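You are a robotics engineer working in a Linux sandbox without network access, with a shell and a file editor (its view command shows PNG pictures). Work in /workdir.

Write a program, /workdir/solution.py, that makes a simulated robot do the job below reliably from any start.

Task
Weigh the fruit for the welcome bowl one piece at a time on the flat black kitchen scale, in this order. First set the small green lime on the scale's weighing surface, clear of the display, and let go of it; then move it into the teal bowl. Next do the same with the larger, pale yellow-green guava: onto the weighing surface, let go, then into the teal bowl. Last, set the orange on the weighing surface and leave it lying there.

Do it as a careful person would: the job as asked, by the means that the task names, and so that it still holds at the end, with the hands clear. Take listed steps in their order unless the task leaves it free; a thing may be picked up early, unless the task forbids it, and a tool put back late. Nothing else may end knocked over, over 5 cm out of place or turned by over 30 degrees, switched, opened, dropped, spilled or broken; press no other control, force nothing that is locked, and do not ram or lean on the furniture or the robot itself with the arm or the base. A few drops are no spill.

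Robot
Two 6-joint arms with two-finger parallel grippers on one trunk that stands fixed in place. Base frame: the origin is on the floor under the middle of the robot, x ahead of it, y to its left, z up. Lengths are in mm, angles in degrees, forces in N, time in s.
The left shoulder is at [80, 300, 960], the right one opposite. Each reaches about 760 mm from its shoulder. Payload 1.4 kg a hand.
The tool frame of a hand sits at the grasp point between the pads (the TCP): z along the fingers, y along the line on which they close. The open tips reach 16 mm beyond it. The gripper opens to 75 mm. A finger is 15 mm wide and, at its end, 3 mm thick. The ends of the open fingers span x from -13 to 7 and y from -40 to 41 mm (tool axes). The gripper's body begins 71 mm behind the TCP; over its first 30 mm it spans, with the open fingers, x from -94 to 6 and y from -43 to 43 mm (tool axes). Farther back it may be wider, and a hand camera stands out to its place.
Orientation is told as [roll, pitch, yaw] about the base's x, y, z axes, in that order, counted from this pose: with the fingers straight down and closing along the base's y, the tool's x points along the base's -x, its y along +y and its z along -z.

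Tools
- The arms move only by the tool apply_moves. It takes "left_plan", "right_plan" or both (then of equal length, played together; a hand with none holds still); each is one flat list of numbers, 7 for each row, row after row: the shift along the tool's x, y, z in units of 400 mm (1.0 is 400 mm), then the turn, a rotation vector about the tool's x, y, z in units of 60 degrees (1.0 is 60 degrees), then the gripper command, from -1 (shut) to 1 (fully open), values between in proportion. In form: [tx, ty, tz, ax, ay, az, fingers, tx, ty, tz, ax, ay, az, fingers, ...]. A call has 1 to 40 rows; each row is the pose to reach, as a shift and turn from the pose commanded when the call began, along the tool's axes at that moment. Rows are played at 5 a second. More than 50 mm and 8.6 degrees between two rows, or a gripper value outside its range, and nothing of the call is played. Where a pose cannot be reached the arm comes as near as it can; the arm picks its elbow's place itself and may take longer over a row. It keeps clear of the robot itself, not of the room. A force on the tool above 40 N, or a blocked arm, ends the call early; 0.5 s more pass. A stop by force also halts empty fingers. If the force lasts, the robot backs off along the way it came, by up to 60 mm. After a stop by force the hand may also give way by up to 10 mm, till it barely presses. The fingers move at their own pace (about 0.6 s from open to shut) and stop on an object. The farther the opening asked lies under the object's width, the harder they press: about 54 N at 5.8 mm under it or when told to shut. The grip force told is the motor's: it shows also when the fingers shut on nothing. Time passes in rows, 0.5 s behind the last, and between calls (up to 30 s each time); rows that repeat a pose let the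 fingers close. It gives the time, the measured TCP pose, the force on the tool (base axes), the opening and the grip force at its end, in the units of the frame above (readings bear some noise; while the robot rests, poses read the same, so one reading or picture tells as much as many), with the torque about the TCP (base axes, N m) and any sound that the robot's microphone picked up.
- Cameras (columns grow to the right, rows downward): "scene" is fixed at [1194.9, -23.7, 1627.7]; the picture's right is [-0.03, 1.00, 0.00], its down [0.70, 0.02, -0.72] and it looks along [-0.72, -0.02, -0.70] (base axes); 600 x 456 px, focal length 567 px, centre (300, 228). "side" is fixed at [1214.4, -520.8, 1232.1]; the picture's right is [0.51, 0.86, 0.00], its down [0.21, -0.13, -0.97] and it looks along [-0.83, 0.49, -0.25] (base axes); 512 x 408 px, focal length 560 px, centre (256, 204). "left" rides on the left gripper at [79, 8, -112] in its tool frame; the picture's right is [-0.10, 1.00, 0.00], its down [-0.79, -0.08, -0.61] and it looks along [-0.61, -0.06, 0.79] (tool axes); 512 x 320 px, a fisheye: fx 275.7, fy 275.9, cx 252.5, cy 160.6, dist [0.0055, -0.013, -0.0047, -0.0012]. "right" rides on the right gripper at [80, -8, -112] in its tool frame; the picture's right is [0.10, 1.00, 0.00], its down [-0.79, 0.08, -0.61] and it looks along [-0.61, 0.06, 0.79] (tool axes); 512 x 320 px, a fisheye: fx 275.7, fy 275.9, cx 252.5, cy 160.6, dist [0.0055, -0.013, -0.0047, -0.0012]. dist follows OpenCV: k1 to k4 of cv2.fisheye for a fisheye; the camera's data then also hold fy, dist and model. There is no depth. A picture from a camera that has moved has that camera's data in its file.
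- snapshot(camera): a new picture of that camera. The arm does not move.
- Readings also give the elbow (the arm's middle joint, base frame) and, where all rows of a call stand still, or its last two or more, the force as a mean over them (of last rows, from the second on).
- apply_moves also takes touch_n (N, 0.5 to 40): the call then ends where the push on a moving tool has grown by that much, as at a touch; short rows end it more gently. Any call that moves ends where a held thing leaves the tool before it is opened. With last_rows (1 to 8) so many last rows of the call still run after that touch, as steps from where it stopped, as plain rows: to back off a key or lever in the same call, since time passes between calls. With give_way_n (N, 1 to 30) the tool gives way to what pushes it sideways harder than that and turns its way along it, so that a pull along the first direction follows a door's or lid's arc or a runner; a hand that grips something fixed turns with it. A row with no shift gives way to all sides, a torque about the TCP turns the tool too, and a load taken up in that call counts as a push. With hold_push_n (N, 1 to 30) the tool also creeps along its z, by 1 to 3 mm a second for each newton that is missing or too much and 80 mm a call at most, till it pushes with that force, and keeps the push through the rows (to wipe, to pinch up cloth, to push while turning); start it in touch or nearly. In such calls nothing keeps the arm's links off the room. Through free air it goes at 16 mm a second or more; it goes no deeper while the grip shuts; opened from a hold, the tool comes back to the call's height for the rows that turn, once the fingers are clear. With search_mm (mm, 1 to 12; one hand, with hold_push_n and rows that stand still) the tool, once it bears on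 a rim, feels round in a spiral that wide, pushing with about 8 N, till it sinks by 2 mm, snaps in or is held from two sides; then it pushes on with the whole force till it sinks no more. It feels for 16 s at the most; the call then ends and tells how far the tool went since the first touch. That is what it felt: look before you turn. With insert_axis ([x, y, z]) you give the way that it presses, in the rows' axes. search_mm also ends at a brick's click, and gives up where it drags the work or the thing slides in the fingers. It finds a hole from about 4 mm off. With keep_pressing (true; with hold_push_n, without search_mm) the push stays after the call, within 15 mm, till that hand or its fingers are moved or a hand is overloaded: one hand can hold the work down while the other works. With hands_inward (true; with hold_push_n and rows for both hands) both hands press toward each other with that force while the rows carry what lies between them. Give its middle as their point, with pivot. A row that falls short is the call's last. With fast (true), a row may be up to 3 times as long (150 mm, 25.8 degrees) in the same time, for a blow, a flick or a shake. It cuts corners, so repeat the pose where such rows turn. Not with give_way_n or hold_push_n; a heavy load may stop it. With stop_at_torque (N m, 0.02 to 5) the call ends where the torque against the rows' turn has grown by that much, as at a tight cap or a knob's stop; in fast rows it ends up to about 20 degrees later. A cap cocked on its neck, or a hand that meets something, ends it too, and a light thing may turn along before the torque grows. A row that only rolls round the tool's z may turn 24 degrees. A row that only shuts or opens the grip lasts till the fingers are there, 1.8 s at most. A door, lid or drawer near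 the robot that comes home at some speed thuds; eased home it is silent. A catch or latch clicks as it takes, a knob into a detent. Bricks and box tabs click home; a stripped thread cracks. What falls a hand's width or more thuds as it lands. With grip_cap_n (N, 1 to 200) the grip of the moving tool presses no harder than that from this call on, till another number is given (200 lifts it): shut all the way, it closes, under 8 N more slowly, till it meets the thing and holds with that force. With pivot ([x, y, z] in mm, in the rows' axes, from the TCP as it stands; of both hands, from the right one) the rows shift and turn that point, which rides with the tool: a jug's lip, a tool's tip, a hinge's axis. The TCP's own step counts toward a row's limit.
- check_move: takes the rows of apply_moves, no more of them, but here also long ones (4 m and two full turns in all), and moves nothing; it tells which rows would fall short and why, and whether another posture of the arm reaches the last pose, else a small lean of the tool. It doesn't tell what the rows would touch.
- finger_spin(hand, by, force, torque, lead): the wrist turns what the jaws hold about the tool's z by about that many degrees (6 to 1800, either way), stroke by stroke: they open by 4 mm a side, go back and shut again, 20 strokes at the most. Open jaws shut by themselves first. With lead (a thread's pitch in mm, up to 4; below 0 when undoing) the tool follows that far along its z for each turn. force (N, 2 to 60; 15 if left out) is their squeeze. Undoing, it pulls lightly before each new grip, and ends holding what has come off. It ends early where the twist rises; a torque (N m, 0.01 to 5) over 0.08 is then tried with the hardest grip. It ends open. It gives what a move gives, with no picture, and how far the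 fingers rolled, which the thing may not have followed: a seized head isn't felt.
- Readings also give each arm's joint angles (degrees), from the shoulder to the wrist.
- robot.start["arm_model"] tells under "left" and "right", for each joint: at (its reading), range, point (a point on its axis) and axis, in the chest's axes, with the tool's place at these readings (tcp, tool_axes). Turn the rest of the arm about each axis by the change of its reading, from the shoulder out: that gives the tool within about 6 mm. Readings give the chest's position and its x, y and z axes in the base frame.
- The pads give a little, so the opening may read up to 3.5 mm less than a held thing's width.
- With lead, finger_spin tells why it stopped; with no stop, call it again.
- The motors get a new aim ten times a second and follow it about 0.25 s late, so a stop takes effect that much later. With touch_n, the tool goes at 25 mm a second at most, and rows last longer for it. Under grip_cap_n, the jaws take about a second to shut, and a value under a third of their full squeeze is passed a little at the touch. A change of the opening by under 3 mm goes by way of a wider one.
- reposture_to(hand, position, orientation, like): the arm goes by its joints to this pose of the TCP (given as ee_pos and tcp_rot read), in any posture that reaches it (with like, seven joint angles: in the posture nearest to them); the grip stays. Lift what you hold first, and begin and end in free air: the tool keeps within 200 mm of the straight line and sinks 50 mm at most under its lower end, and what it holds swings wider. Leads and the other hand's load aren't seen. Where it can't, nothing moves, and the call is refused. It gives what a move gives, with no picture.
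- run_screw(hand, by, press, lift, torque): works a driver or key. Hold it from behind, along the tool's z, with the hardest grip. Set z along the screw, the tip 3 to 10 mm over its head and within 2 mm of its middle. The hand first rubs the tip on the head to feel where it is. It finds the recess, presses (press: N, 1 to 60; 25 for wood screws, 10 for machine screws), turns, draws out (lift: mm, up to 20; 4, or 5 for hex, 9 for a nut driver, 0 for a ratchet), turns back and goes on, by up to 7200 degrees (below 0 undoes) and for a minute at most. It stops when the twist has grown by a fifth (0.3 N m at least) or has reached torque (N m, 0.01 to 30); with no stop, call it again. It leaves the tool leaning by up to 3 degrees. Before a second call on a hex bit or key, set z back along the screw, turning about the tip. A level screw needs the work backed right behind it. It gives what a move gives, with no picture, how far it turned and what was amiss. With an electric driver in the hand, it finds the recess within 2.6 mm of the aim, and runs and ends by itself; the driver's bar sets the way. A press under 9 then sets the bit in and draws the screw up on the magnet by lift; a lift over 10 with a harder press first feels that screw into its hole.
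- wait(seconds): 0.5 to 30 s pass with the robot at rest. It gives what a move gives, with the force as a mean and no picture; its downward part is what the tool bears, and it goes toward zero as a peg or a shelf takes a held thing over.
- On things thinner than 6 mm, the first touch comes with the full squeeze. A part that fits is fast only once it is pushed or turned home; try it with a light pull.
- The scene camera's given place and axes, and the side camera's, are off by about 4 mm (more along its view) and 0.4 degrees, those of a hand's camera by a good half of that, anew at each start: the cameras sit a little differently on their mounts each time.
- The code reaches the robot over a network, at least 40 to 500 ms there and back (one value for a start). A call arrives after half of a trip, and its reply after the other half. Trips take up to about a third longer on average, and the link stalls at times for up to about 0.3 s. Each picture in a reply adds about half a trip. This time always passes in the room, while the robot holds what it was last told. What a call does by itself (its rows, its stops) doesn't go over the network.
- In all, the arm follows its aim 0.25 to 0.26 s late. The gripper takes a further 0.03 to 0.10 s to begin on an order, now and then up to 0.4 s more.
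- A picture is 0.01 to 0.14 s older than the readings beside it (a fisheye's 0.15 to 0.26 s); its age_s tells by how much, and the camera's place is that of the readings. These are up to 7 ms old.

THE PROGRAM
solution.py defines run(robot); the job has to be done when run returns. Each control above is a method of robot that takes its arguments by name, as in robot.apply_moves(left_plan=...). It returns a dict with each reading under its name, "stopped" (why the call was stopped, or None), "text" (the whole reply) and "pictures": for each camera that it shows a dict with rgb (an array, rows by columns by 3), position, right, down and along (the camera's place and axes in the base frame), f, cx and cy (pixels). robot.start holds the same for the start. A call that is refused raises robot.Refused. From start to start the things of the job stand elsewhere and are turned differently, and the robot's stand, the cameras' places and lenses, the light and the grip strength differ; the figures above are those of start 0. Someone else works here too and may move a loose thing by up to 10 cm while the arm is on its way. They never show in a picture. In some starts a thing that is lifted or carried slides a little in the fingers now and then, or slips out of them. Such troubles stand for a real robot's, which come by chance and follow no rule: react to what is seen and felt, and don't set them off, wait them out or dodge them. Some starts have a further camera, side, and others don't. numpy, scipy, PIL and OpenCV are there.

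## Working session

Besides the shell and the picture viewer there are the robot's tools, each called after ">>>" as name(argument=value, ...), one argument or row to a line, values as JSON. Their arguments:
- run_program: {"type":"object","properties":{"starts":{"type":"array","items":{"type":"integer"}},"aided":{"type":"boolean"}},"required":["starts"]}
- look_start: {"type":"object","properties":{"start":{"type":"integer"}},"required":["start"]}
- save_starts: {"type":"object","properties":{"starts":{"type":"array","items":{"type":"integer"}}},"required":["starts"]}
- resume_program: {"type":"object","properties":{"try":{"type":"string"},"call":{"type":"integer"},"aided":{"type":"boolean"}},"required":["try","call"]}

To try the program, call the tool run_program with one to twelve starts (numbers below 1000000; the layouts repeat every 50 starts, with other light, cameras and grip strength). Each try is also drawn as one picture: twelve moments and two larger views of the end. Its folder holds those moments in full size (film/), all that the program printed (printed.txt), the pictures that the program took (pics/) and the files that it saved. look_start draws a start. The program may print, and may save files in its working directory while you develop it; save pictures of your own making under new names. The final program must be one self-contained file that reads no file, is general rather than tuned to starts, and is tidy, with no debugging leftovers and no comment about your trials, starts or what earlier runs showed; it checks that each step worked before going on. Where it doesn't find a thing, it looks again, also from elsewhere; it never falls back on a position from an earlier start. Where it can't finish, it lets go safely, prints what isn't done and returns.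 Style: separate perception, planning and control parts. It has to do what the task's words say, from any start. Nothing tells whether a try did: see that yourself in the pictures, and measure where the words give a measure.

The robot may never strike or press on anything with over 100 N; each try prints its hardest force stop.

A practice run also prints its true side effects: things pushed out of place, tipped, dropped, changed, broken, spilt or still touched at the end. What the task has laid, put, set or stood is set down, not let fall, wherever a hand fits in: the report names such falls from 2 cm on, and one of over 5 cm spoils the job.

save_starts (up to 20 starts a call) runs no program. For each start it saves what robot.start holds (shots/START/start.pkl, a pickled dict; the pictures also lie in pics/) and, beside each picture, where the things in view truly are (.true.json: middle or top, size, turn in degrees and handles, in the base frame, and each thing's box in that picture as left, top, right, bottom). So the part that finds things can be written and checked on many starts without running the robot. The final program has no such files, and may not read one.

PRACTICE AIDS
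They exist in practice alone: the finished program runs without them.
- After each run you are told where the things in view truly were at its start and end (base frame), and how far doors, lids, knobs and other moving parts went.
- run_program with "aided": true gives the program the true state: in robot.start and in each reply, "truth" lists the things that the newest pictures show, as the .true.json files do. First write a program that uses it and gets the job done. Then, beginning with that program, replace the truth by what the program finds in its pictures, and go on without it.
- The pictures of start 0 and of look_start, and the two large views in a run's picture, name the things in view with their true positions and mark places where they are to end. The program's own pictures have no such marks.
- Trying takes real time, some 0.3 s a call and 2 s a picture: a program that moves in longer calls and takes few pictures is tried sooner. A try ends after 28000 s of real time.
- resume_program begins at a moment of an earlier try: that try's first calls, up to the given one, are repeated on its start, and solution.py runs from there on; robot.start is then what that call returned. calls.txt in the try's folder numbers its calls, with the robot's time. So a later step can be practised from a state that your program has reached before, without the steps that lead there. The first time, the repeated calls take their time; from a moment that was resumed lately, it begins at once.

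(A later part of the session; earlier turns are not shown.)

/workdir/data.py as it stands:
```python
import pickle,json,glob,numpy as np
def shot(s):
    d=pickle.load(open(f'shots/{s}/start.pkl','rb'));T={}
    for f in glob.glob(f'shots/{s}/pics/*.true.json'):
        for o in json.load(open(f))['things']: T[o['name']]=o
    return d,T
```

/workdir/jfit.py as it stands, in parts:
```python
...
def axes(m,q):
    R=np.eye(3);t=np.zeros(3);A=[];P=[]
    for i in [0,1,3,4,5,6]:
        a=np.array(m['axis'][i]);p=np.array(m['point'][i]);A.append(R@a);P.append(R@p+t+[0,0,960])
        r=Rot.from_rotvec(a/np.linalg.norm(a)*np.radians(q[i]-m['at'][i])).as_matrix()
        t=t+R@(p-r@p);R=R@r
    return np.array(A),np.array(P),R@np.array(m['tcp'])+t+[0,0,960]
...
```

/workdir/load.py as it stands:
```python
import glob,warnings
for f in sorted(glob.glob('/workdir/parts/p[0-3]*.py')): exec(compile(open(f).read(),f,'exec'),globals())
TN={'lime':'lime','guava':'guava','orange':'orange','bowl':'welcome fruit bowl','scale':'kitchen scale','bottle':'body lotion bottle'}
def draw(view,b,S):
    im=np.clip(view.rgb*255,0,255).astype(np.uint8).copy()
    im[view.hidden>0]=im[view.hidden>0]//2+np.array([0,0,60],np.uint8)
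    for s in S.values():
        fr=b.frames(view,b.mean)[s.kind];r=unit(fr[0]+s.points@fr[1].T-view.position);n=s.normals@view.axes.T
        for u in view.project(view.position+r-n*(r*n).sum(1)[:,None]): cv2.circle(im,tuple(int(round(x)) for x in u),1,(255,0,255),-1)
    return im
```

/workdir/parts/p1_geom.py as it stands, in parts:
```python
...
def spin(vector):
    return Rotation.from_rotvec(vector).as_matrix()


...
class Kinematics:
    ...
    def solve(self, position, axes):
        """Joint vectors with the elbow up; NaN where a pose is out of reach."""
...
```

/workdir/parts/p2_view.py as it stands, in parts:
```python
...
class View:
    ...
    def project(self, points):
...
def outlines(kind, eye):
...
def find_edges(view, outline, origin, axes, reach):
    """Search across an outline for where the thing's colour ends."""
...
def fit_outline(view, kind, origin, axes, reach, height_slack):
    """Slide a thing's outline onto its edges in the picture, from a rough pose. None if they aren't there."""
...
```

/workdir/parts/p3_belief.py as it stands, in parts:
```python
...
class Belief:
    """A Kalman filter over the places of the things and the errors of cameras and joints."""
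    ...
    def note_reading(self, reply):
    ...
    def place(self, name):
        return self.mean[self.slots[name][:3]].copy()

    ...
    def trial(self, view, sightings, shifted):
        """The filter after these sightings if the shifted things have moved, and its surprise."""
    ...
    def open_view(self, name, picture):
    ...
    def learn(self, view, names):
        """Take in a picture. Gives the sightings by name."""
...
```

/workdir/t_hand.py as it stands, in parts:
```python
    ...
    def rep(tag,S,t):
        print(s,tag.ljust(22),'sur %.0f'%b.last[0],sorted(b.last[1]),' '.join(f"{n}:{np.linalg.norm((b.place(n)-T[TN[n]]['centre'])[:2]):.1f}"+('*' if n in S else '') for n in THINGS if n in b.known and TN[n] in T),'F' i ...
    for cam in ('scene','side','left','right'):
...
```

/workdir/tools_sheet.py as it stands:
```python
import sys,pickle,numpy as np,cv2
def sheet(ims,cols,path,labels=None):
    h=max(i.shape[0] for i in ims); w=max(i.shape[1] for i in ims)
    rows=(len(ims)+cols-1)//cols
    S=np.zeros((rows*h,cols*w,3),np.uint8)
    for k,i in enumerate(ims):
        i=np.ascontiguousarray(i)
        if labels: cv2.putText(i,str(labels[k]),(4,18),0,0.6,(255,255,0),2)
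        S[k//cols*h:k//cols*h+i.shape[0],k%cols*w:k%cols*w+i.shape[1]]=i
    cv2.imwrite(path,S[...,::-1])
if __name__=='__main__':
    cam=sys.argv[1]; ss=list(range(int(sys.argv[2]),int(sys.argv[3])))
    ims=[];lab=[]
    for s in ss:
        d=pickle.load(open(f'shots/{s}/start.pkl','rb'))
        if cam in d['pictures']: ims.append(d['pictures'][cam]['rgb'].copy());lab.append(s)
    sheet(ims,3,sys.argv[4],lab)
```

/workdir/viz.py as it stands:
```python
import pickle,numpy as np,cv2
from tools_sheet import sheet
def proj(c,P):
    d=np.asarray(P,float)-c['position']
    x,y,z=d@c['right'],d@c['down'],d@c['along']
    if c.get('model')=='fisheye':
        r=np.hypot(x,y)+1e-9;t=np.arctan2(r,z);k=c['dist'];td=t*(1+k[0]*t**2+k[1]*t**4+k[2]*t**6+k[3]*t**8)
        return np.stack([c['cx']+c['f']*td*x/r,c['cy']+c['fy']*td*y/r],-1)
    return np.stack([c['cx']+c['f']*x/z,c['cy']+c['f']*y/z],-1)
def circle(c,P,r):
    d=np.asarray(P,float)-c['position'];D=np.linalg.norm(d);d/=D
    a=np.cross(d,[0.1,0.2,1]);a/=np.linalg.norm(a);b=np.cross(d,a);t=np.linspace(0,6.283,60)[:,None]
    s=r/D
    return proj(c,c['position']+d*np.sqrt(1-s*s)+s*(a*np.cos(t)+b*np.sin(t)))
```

View /workdir/view/a.png

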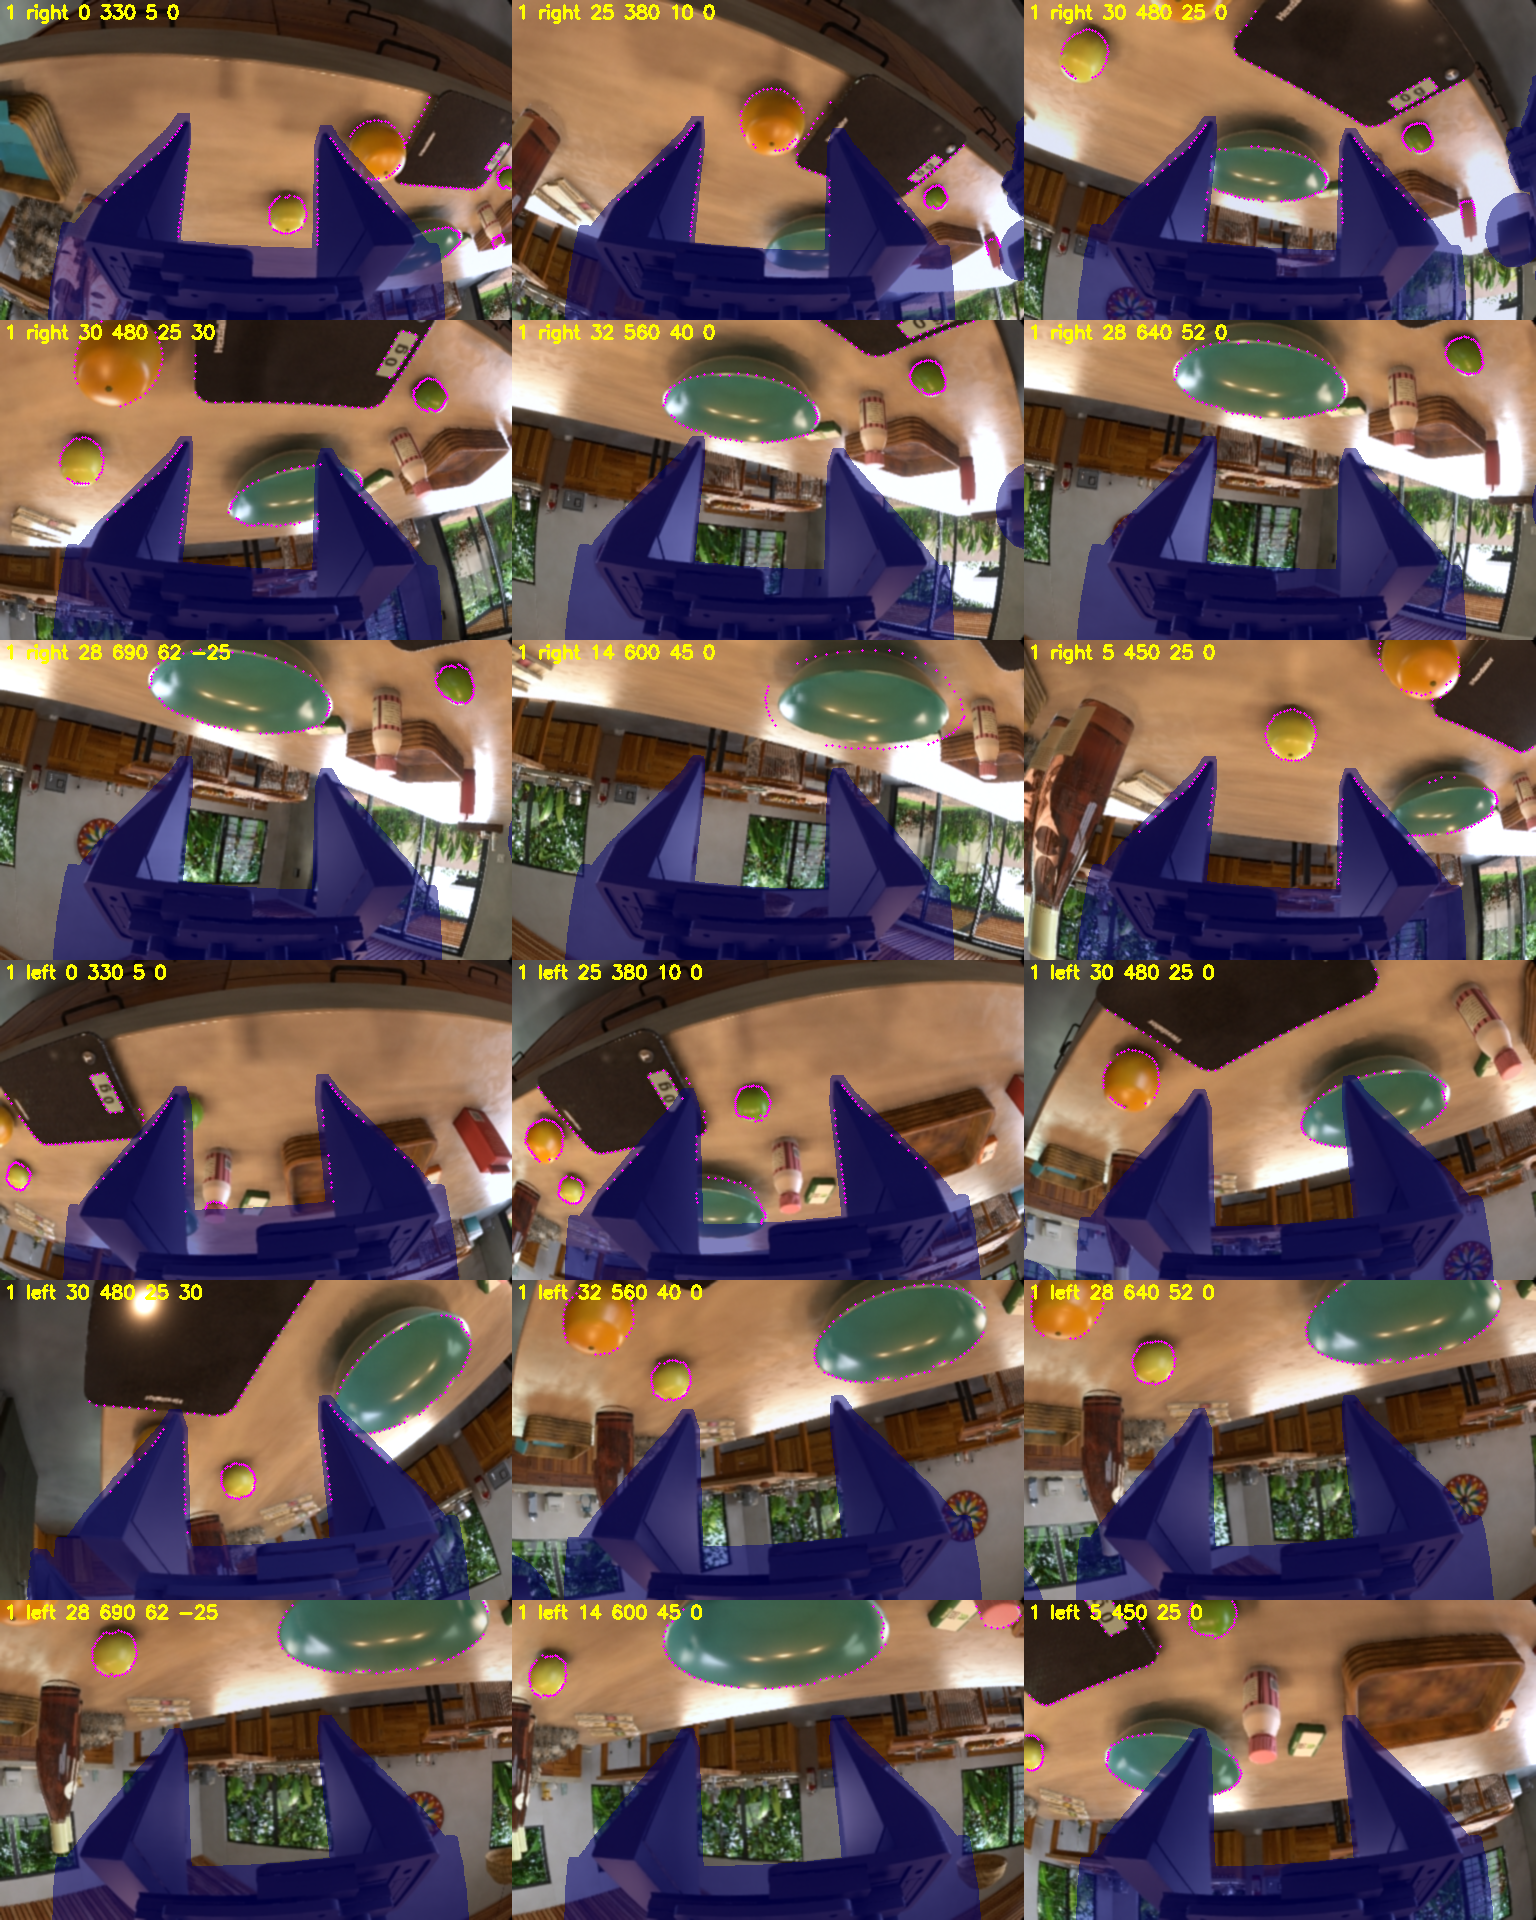

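```bash
cd /workdir && cat > t_close.py <<'E'
from load import *
import pickle,sys,time
from tools_sheet import sheet
from data import shot
ims=[]
L=pickle.load(open(f'runs/003_start0/log.pkl','rb'));st,T=shot(0)
print([(l[0],l[1]) for l in L])
b=Belief(st)
for cam in ('scene','side'):
    v=b.open_view(cam,st['pictures'][cam]);S=b.learn(v,THINGS)
for tag,cam,snap,last in L:
    if cam not in SIDES: continue
    b.note_reading(last);t=time.time()
    v=b.open_view(cam,snap['pictures'][cam]);S=b.learn(v,THINGS)
    print(tag,'sur %.0f'%b.last[0],sorted(b.last[1]),' '.join(f"{n}:{np.linalg.norm((b.place(n)-T[TN[n]]['centre'])[:2]):.1f}"+('*' if n in S else '') for n in THINGS if n in b.known and TN[n] in T),'F' if 'fingers' in S else '')
    ims.append(draw(v,b,S));cv2.putText(ims[-1],f'{tag}',(4,18),0,.6,(255,255,0),2)
    ims.append(np.uint8(np.dstack([v.like['orange'],v.like['guava'],v.like['fingers']*.5])*255))
sheet(ims[:16],4,'view/a.png')
E
python t_close.py
```

```text
[('', 'right'), ('orange130', 'right'), ('orange90', 'right'), ('orange50', 'right'), ('guava130', 'right'), ('guava90', 'right'), ('guava50', 'right'), ('', 'scene'), ('', 'side'), ('', 'scene'), ('', 'side'), ('', 'right')]
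 sur 34 ['bottle'] scale:15.3 bowl:10.9 bottle:46.6* lime:14.8* guava:13.2 orange:15.1* F
orange130 sur 60 ['orange'] scale:10.5* bowl:8.4* bottle:16.5 lime:10.7* guava:8.8* orange:5.4* F
orange90 sur 87 [] scale:9.1* bowl:8.0 bottle:6.3* lime:9.9* guava:8.5* orange:5.6* F
orange50 sur 79 [] scale:7.4* bowl:6.9 bottle:4.9* lime:9.0 guava:6.7* orange:5.4* F
guava130 sur 43 ['lime'] scale:7.7* bowl:7.7* bottle:4.7 lime:22.5* guava:6.6* orange:6.7 
guava90 sur 45 [] scale:7.8* bowl:7.8* bottle:1.3* lime:21.8 guava:6.4* orange:6.9 F
guava50 sur 35 [] scale:7.5 bowl:7.5* bottle:2.2* lime:21.7 guava:6.3* orange:6.8 F
 sur 35 [] scale:7.5 bowl:7.5 bottle:2.2 lime:21.7 guava:6.3 orange:6.8 
```

View /workdir/view/a.png

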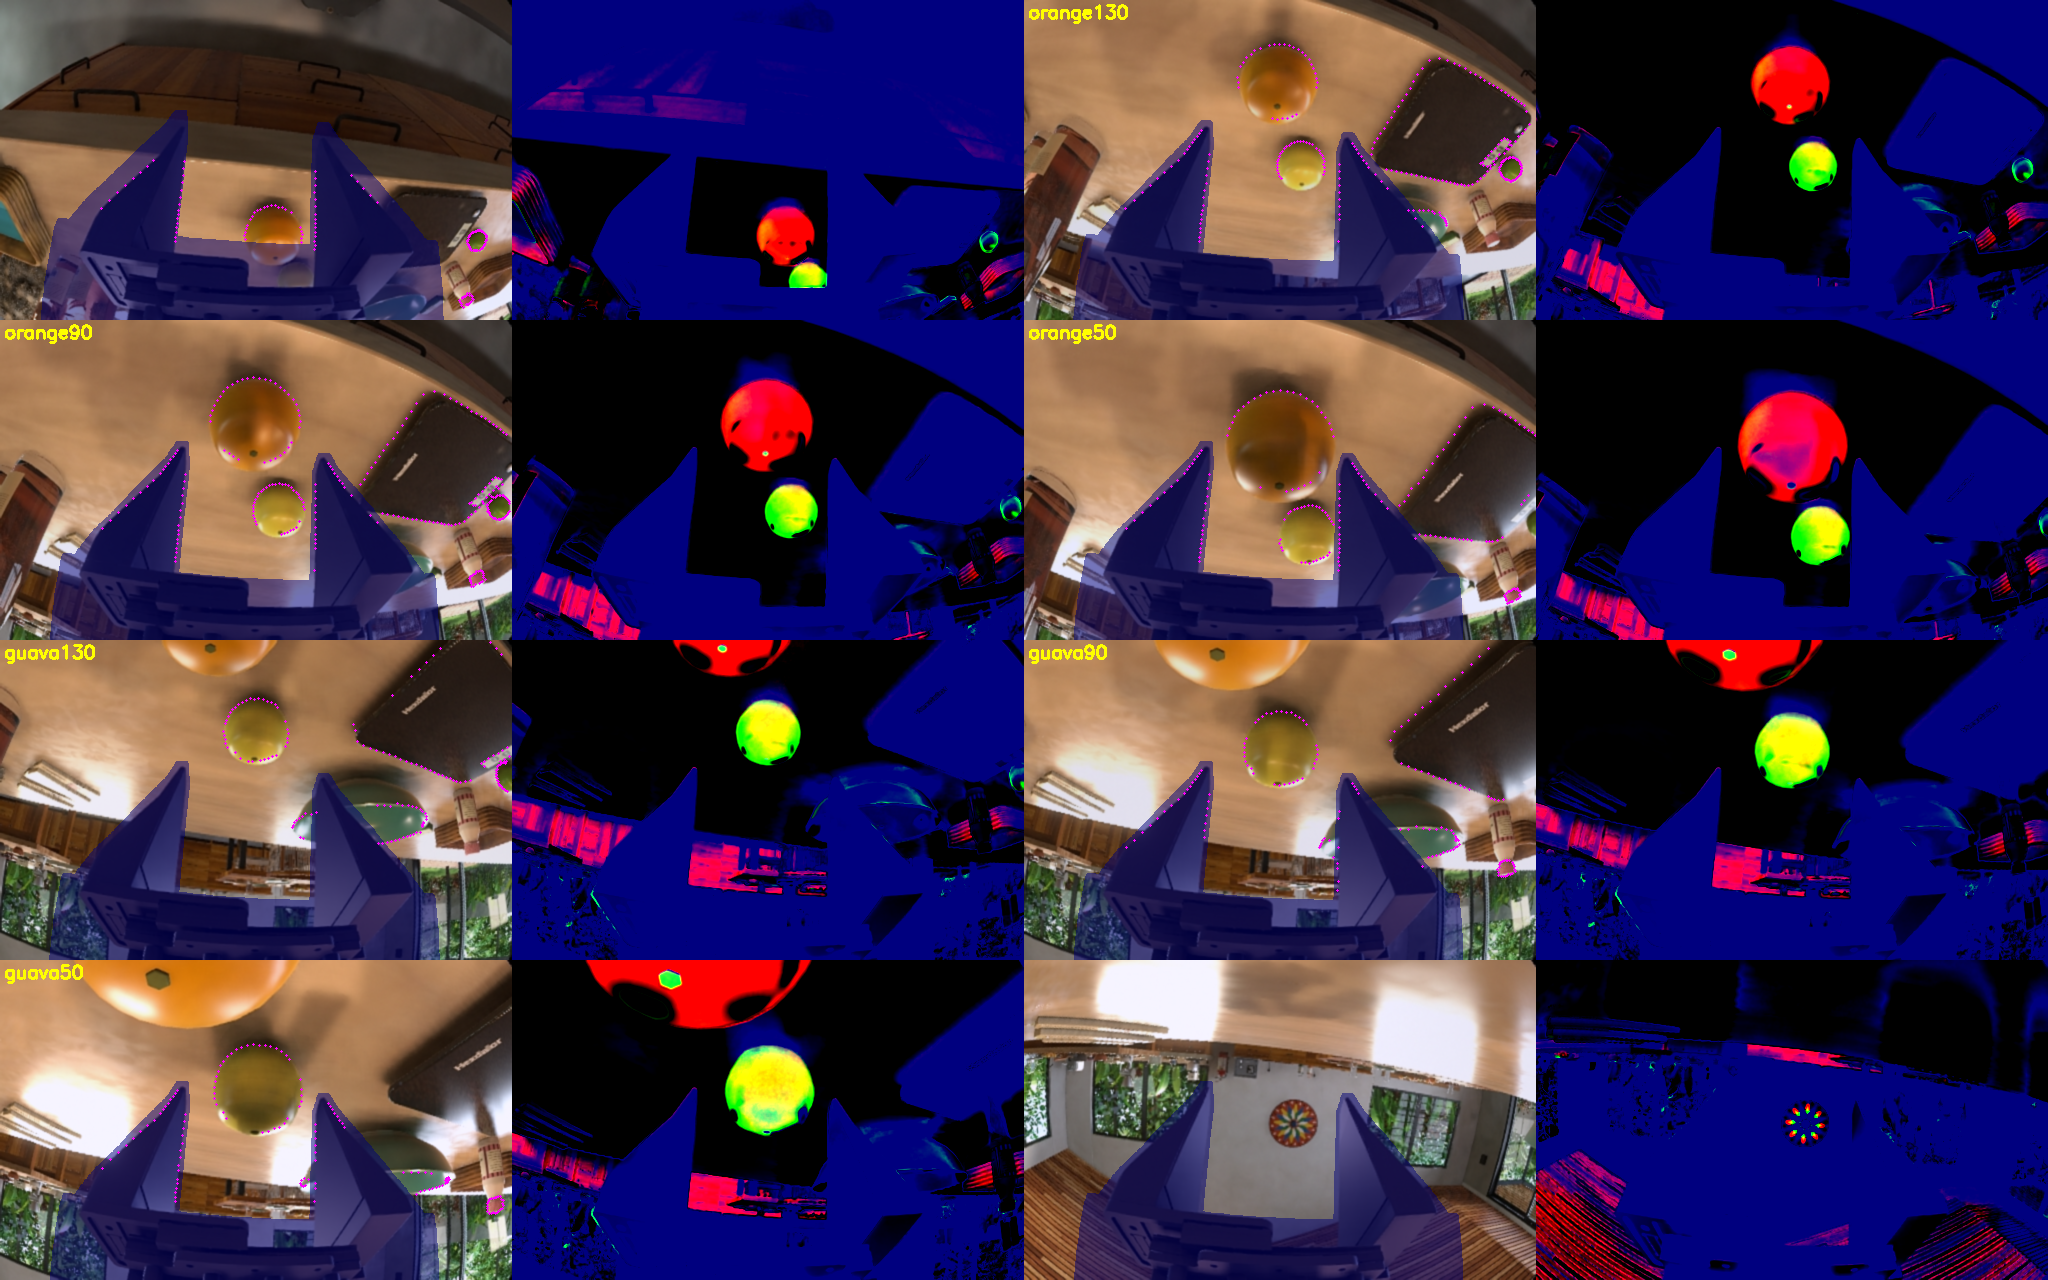

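```bash
cd /workdir && cat > t_dbg.py <<'E'
from load import *
import pickle,sys,time
from tools_sheet import sheet
L=pickle.load(open(f'runs/006_start1/log.pkl','rb'));st=L[-1][2];T={o['name']:o for o in st['truth']}
b=Belief(st)
for cam in ('scene','side'):
    v=b.open_view(cam,st['pictures'][cam]);S=b.learn(v,THINGS)
ims=[]
for i,(tag,cam,snap,last) in enumerate(L[:9]):
    b.note_reading(last)
    v=b.open_view(cam,snap['pictures'][cam])
    if i in (0,1,3,7):
        n='bowl' if i==7 else 'orange'
        im=draw(v,b,{})
        o=outlines(n,v.position-b.place(n))[0]
        for u in v.project(b.place(n)+o.points): cv2.circle(im,tuple(int(round(x)) for x in u),1,(0,0,255),-1)
        s=fit_outline(v,n,b.place(n),np.eye(3),8,8.)
        print(i,n,b.place(n).round(),s and (s.origin.round(),s.support,s.agreement,b.trial(v,[s],set())[2],b.trial(v,[s],{n})[2]))
        if s:
          for u in v.project(s.origin+s.points@s.axes.T): cv2.circle(im,tuple(int(round(x)) for x in u),1,(255,0,255),-1)
        ims+=[cv2.resize(im,None,fx=1.5,fy=1.5),cv2.resize(np.uint8(np.dstack([v.like[n]]*3)*255),None,fx=1.5,fy=1.5)]
    S=b.learn(v,THINGS)
sheet(ims,2,'view/a.png')
E
python t_dbg.py
```

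```text
0 orange [ 494. -143.  910.] (array([ 492., -134.,  894.]), np.float64(0.625), np.float64(0.8333333333333334), np.float64(7.320033633682262), np.float64(6.184225448441132))
1 orange [ 485. -147.  909.] (array([ 495., -140.,  896.]), np.float64(0.7083333333333334), np.float64(0.7083333333333334), np.float64(8.234617122518596), np.float64(16.20304065937849))
3 orange [ 487. -146.  909.] (array([ 493., -147.,  911.]), np.float64(0.625), np.float64(0.7317073170731707), np.float64(63.05824116116114), np.float64(5.06520068788862))
7 bowl [727.  68. 875.] None
```

View /workdir/view/a.png

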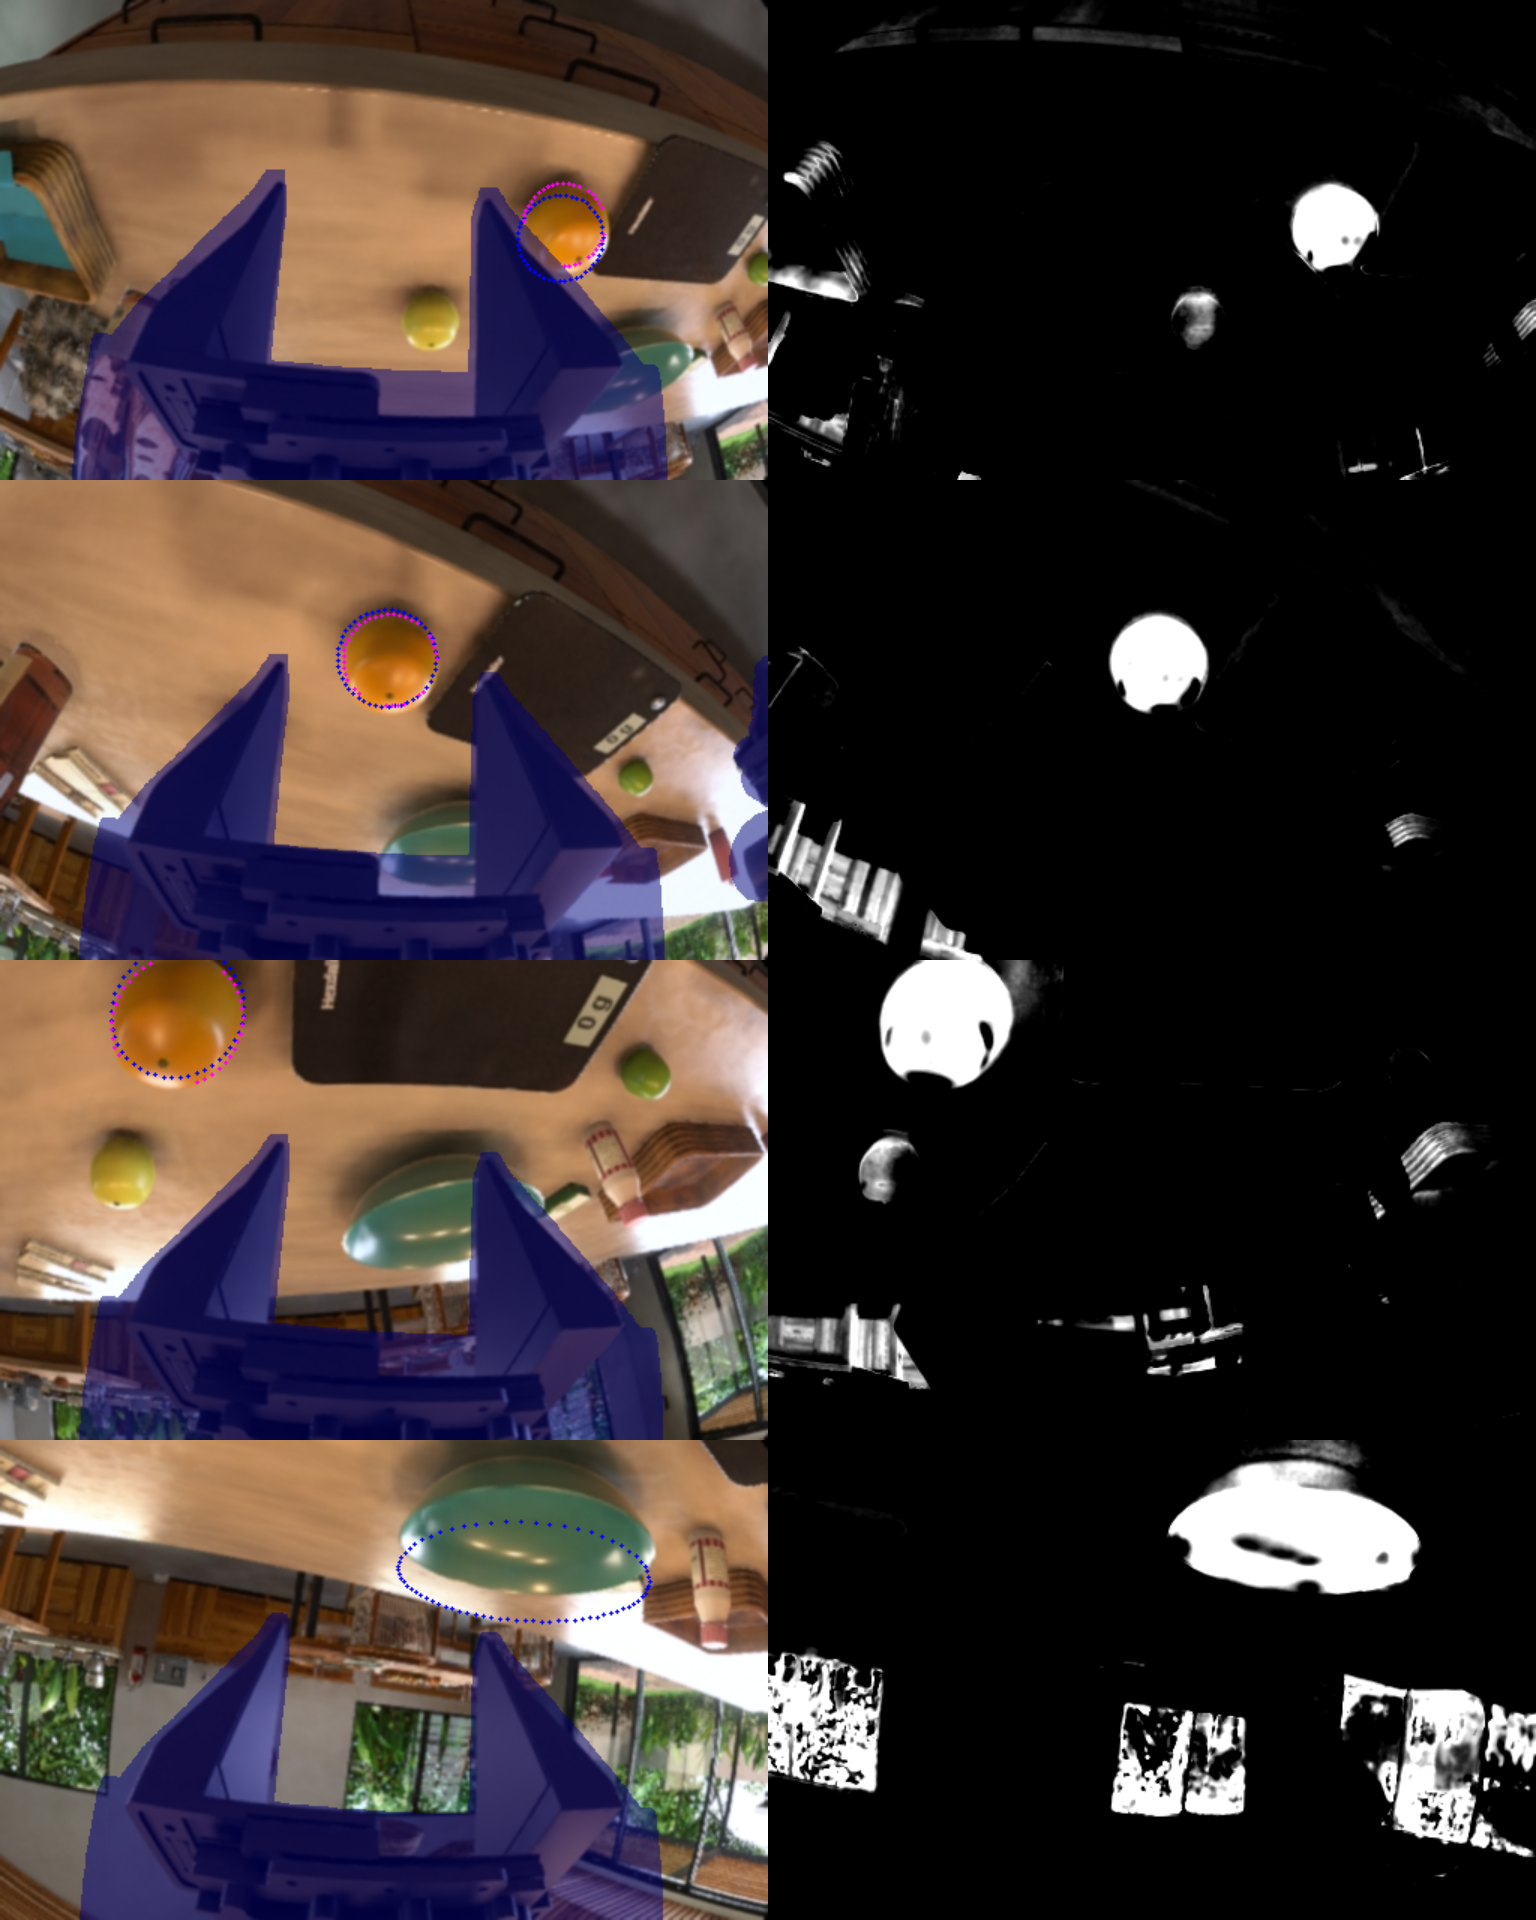

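```bash
cd /workdir && cat jfit.py; python - <<'E'
import pickle
P=pickle.load(open('/workdir/posefit.pkl','rb'));print(type(P),len(P));print(P[0] if isinstance(P,list) else list(P.items())[0])
E
cat posefit.py | head -60
```

```text
import pickle,numpy as np
from scipy.spatial.transform import Rotation as Rot
from scipy.optimize import least_squares
from data import shot
out=pickle.load(open('posefit.pkl','rb'))
def axes(m,q):
    R=np.eye(3);t=np.zeros(3);A=[];P=[]
    for i in [0,1,3,4,5,6]:
        a=np.array(m['axis'][i]);p=np.array(m['point'][i]);A.append(R@a);P.append(R@p+t+[0,0,960])
        r=Rot.from_rotvec(a/np.linalg.norm(a)*np.radians(q[i]-m['at'][i])).as_matrix()
        t=t+R@(p-r@p);R=R@r
    return np.array(A),np.array(P),R@np.array(m['tcp'])+t+[0,0,960]
for s in range(1,7):
  d,T=shot(s)
  for h in('right','left'):
    m=d['arm_model'][h]
    D=[o for o in out if o[0]==s and o[1]==h and np.sqrt(np.diag(o[7]))[:3].max()<8 and o[6]<.9]
    def pred(z,o,model):
        A,P,tcp=axes(m,o[2]);R=o[4]
        if model=='joint':
            w=A.T@z[:6];v=np.cross(A,o[8]-P).T@np.radians(z[:6])+R@z[6:9]
        else:
            az=np.degrees(np.arctan2(o[3][1]-(300 if h=='left' else -300),o[3][0]-60));Z=Rot.from_euler('z',az,degrees=True)
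            w=Z.apply(z[3:6]);v=np.cross(np.radians(w),o[8]-o[3])+Z.apply(z[:3]*3)+R@z[6:9]
        return np.r_[v,w]
    for model in('joint','tcp'):
        def res(z): return np.concatenate([np.linalg.cholesky(np.linalg.inv(o[7]+np.diag([.5]*3+[.02]*3))).T@(pred(z,o,model)-o[5]) for o in D]+[z[:6]/4,z[6:]/2])
        r=least_squares(res,np.zeros(9),loss='soft_l1')
        print(s,h,model,len(D),'cost %.0f'%r.cost,'rms %.2f'%np.sqrt(np.mean(r.fun[:-9]**2)),r.x.round(1))
    print('    model-vs-reading',np.round(np.mean([axes(m,o[2])[2]-o[3] for o in D],0),1),np.round(np.std([axes(m,o[2])[2]-o[3] for o in D],0),1))
<class 'list'> 108
(1, 'right', [-0.2, 18.3, 0.0, 68.9, 87.5, 90.0, -0.2], array([ 382.8, -300.9, 1039.1]), array([[-0.9957247 ,  0.        ,  0.09237059],
       [ 0.        ,  1.        ,  0.        ],
       [-0.09237059,  0.        , -0.9957247 ]]), array([-3.44428572,  4.19050468, 15.08324259, -1.27775834,  0.18195995,
        0.03566651]), np.float64(0.44234236675302485), array([[ 7.01530781, -3.41009205,  5.52948885,  0.13799507,  1.17804062,
         0.48823626],
       [-3.41009205,  7.2223085 ,  1.21525584, -0.63185801, -0.15926378,
        -0.76103276],
       [ 5.52948885,  1.21525584, 16.04662367, -0.51842603,  2.13165828,
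        -0.0670028 ],
       [ 0.13799507, -0.63185801, -0.51842603,  0.07699004, -0.03554266,
         0.05901787],
       [ 1.17804062, -0.15926378,  2.13165828, -0.03554266,  0.32907718,
         0.028266  ],
       [ 0.48823626, -0.76103276, -0.0670028 ,  0.05901787,  0.028266  ,
         0.09361541]]), array([ 293.6, -310.2, 1143.3]))
"""Offline: true camera pose of hand pictures from the true places of things."""
from viz import *
from lib0 import rpy2R
from scipy.spatial.transform import Rotation as Rot
from scipy.optimize import least_squares
from scipy.ndimage import map_coordinates
def masks(rgb):
    f=cv2.GaussianBlur(rgb.astype(np.float32)/255,(0,0),0.7)
    h,s,v=cv2.split(cv2.cvtColor(f,cv2.COLOR_RGB2HSV))
    r=lambda x,a,b:np.clip((x-a)/(b-a),0,1)
    return f,dict(orange=r(s,.6,.75)*r(h,18,24)*r(h,46,42),guava=r(h,35,42)*r(h,68,62)*r(s,.3,.45),lime=r(h,42,58)*r(h,110,95)*r(s,.4,.55),bowl=r(h,55,95)*r(h,200,185)*r(s,.08,.18),scale=r(v,.42,.28))
def moved(c,x):
    R=Rot.from_rotvec(x[3:6],degrees=True).as_matrix();c=dict(c)
    c['position']=c['position']+x[:3]
    for k in('right','down','along'):c[k]=R@c[k]
    return c
def rrect(a,b,r,n=64):
    t=np.linspace(0,2*np.pi,n,endpoint=False)
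    P=[]
    for sx,sy,t0 in((1,1,0),(-1,1,90),(-1,-1,180),(1,-1,270)):
        for t in(0,30,60,90):P.append([sx*(a-r)+r*np.cos(np.radians(t0+t)),sy*(b-r)+r*np.sin(np.radians(t0+t))])
    P=np.array(P+P[:1]);L=np.r_[0,np.cumsum(np.linalg.norm(np.diff(P,axis=0),axis=1))];u=np.linspace(0,L[-1],n,endpoint=False)
    return np.c_[np.interp(u,L,P[:,0]),np.interp(u,L,P[:,1])]
def curves(c,T):
    out={}
    for n,r in(('orange',35.6),('guava',29.2),('lime',20.5)): out[n]=circle(c,T[n]['centre'],r)[:-1:2]
    o=T['kitchen scale'];P=rrect(85,110,16)+o['centre'][:2];N=np.roll(P,-1,0)-np.roll(P,1,0);N=np.c_[N[:,1],-N[:,0]]
    front=((c['position'][:2]-P)*N).sum(1)>0
    out['scale']=proj(c,np.c_[P,np.where(front,np.nan,892)])
    o=T['welcome fruit bowl'];t=np.linspace(0,2*np.pi,60,endpoint=False);a=np.radians(o['yaw'])
    P=np.c_[105*np.cos(t),100*np.sin(t)]@np.array([[np.cos(a),np.sin(a)],[-np.sin(a),np.cos(a)]])+o['centre'][:2];N=P-o['centre'][:2]
    out['bowl']=proj(c,np.c_[P,np.where(((c['position'][:2]-P)*N).sum(1)>0,np.nan,936)])
    return out
def fingermask(c,p,R):
    m=np.zeros(c['rgb'].shape[:2],np.uint8)
    for s in(-1,1):
        Q=np.array([[7,37.5,16],[-13,37.5,16],[7,42,16],[12,37.5,-50],[12,62,-50],[-80,37.5,-50],[-80,62,-50]])*[1,s,1]
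        cv2.fillConvexPoly(m,cv2.convexHull(proj(c,p+Q@R.T).round().astype(np.int32)),1)
    m[255:]=1
    return cv2.dilate(m,np.ones((19,19)))
def fit(c,T,p,R):
    f,M=masks(c['rgb']);fm=fingermask(c,p,R);H,W=fm.shape
    # coarse search over rotation about the tcp
    best=None
    def score(x):
        sc=0
        for n,u in curves(moved(c,x),T).items():
            t=np.roll(u,-1,0)-np.roll(u,1,0);N=np.c_[t[:,1],-t[:,0]];N/=np.linalg.norm(N,axis=1)[:,None]
            ok=np.isfinite(N[:,0])&(u[:,0]>3)&(u[:,0]<W-4)&(u[:,1]>3)&(u[:,1]<H-4)
            if not ok.any():continue
            N*=np.sign(np.nansum(((u-np.nanmean(u,0))*N)));u=u[ok];N=N[ok];k=fm[u[:,1].astype(int),u[:,0].astype(int)]==0;u=u[k];N=N[k]
            sc+=(map_coordinates(M[n],(u-5*N).T[::-1],order=1)-map_coordinates(M[n],(u+5*N).T[::-1],order=1)).sum()
        return sc
    cand=[]
    for a in np.arange(-3,8,1.5):
      for b in(-3,-1.5,0,1.5,3):
        for g in(-2.5,0,2.5):
            w=-a*c['right']+b*c['down']+g*c['along'];w=-w if False else w
            for sg in (1,-1):
              ww=w*sg
```

```bash
cd /workdir && cat > calib.py <<'E'
from load import *
import pickle,sys
P=pickle.load(open('posefit.pkl','rb'))
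out=[];res={}
k=0
for s in range(1,7):
    L=pickle.load(open(f'runs/006_start{s}/log.pkl','rb'));st=L[-1][2];T={o['name']:o for o in st['truth']}
    b=Belief(st)
    for i,(tag,cam,snap,last) in enumerate(L[:-1]):
        o=P[k];k+=1;assert o[0]==s and o[1]==cam
        b.note_reading(last)
        v=b.open_view(cam,snap['pictures'][cam])
        v.position=v.given[0]+o[5][:3];v.axes=spin(o[5][3:]*DEG)@v.given[1]
        for it,span in enumerate((8,6,4,3,3)):
            rows=[]
            for n in ('scale','bowl','lime','guava','orange'):
                if TN[n] not in T: continue
                c=np.array(T[TN[n]]['centre'],float)
                if n not in FRUITS:c[2]=875
                else: c[2]=875+FRUITS[n].height
                if (c-v.position)@v.axes[:,2]<30: continue
                for j,ol in enumerate(outlines(n,v.position-c)):
                    pts,nor,sig,vis,fo=find_edges(v,ol,c,np.eye(3),span)
                    if fo.sum()>=8: rows+=[(n+str(j),c+p,nn,sg,p) for p,nn,sg in zip(pts[fo],nor[fo],sig[fo])]
            if len(rows)<10: break
            X=np.array([r[1] for r in rows]);N=np.array([r[2] for r in rows]);sg=np.array([r[3] for r in rows])
            d=X-v.position;D=np.linalg.norm(d,axis=1);miss=(d*N).sum(1)/D
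            J=np.c_[-N,np.cross(N,d)]/D[:,None];x=np.zeros(6);pr=np.diag(1/np.array([30,30,30,.1,.1,.1])**2)
            for sc in (6,4,3,2,2):
                w=1/sg**2/(1+((miss+J@x)/sg/sc)**2)**2
                x=-np.linalg.solve(J.T*w@J+pr,J.T*w@miss)
            v.position=v.position+x[:3];v.axes=spin(x[3:])@v.axes
        else:
            C=np.linalg.inv(J.T*w@J/4+pr);r=miss+J@x
            names={r_[0] for r_ in rows}
            rot=Rotation.from_matrix(v.axes@v.given[1].T).as_rotvec()
            out.append(dict(s=s,i=i,side=cam,q=b.joints[cam],given=v.given,true=(v.position,v.axes),C=C,n=len(rows),names=names,inl=np.mean(np.abs(r/sg)<2.2),rot=rot))
            if np.sqrt(np.diag(C))[:3].max()<4:
                for row,rr,dd in zip(rows,r,D): res.setdefault(row[0],[]).append((*row[4],rr*dd,dd,row[2][2]))
pickle.dump((out,res),open('calib.pkl','wb'))
for n,R in res.items():
    R=np.array(R);print(n,len(R),'miss (model outside + ) mm by normal z:',end=' ')
    for lo in np.arange(-1,1,.25):
        m=(R[:,5]>=lo)&(R[:,5]<lo+.25)
        if m.sum()>10: print('[%.2f] %.2f±%.2f'%(lo,np.median(R[m,3]),1.48*np.median(np.abs(R[m,3]-np.median(R[m,3])))),end='  ')
    print()
E
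python calib.py
```

```text
scale0 3091 miss (model outside + ) mm by normal z: [-0.75] -3.96±1.24  [-0.50] -2.90±1.12  [-0.25] 0.39±1.44  [0.00] 0.00±0.44  [0.25] 0.22±0.77  [0.50] 0.13±0.37  [0.75] 0.22±0.47  
scale1 888 miss (model outside + ) mm by normal z: [-1.00] 1.16±0.58  [-0.75] 0.82±0.67  [-0.50] 0.14±0.61  [-0.25] -0.06±0.42  [0.00] -0.19±0.62  [0.25] -0.64±1.30  [0.50] -1.11±1.21  [0.75] -1.15±0.44  
bowl0 3267 miss (model outside + ) mm by normal z: [-1.00] -1.54±0.72  [-0.75] -1.36±1.18  [-0.50] 0.34±1.39  [-0.25] 0.61±1.30  [0.00] 0.95±1.95  [0.25] 0.62±2.56  [0.50] -0.70±0.90  [0.75] -0.16±0.91  
lime0 1766 miss (model outside + ) mm by normal z: [-1.00] -1.43±1.13  [-0.75] -1.30±0.99  [-0.50] -1.12±1.09  [-0.25] -1.09±0.93  [0.00] -0.88±0.91  [0.25] -1.23±1.05  [0.50] -1.40±1.42  [0.75] -1.57±1.08  
guava0 2533 miss (model outside + ) mm by normal z: [-1.00] -0.71±1.32  [-0.75] -0.44±0.82  [-0.50] 0.66±0.64  [-0.25] 0.56±0.54  [0.00] 0.41±0.53  [0.25] 0.26±0.71  [0.50] -1.29±0.86  [0.75] -0.65±1.19  
orange0 2101 miss (model outside + ) mm by normal z: [-1.00] 0.12±0.68  [-0.75] -0.30±0.56  [-0.50] 0.97±0.90  [-0.25] 0.67±0.50  [0.00] 0.30±0.49  [0.25] 0.12±0.76  [0.50] -0.01±2.78  [0.75] 0.39±2.18  
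```

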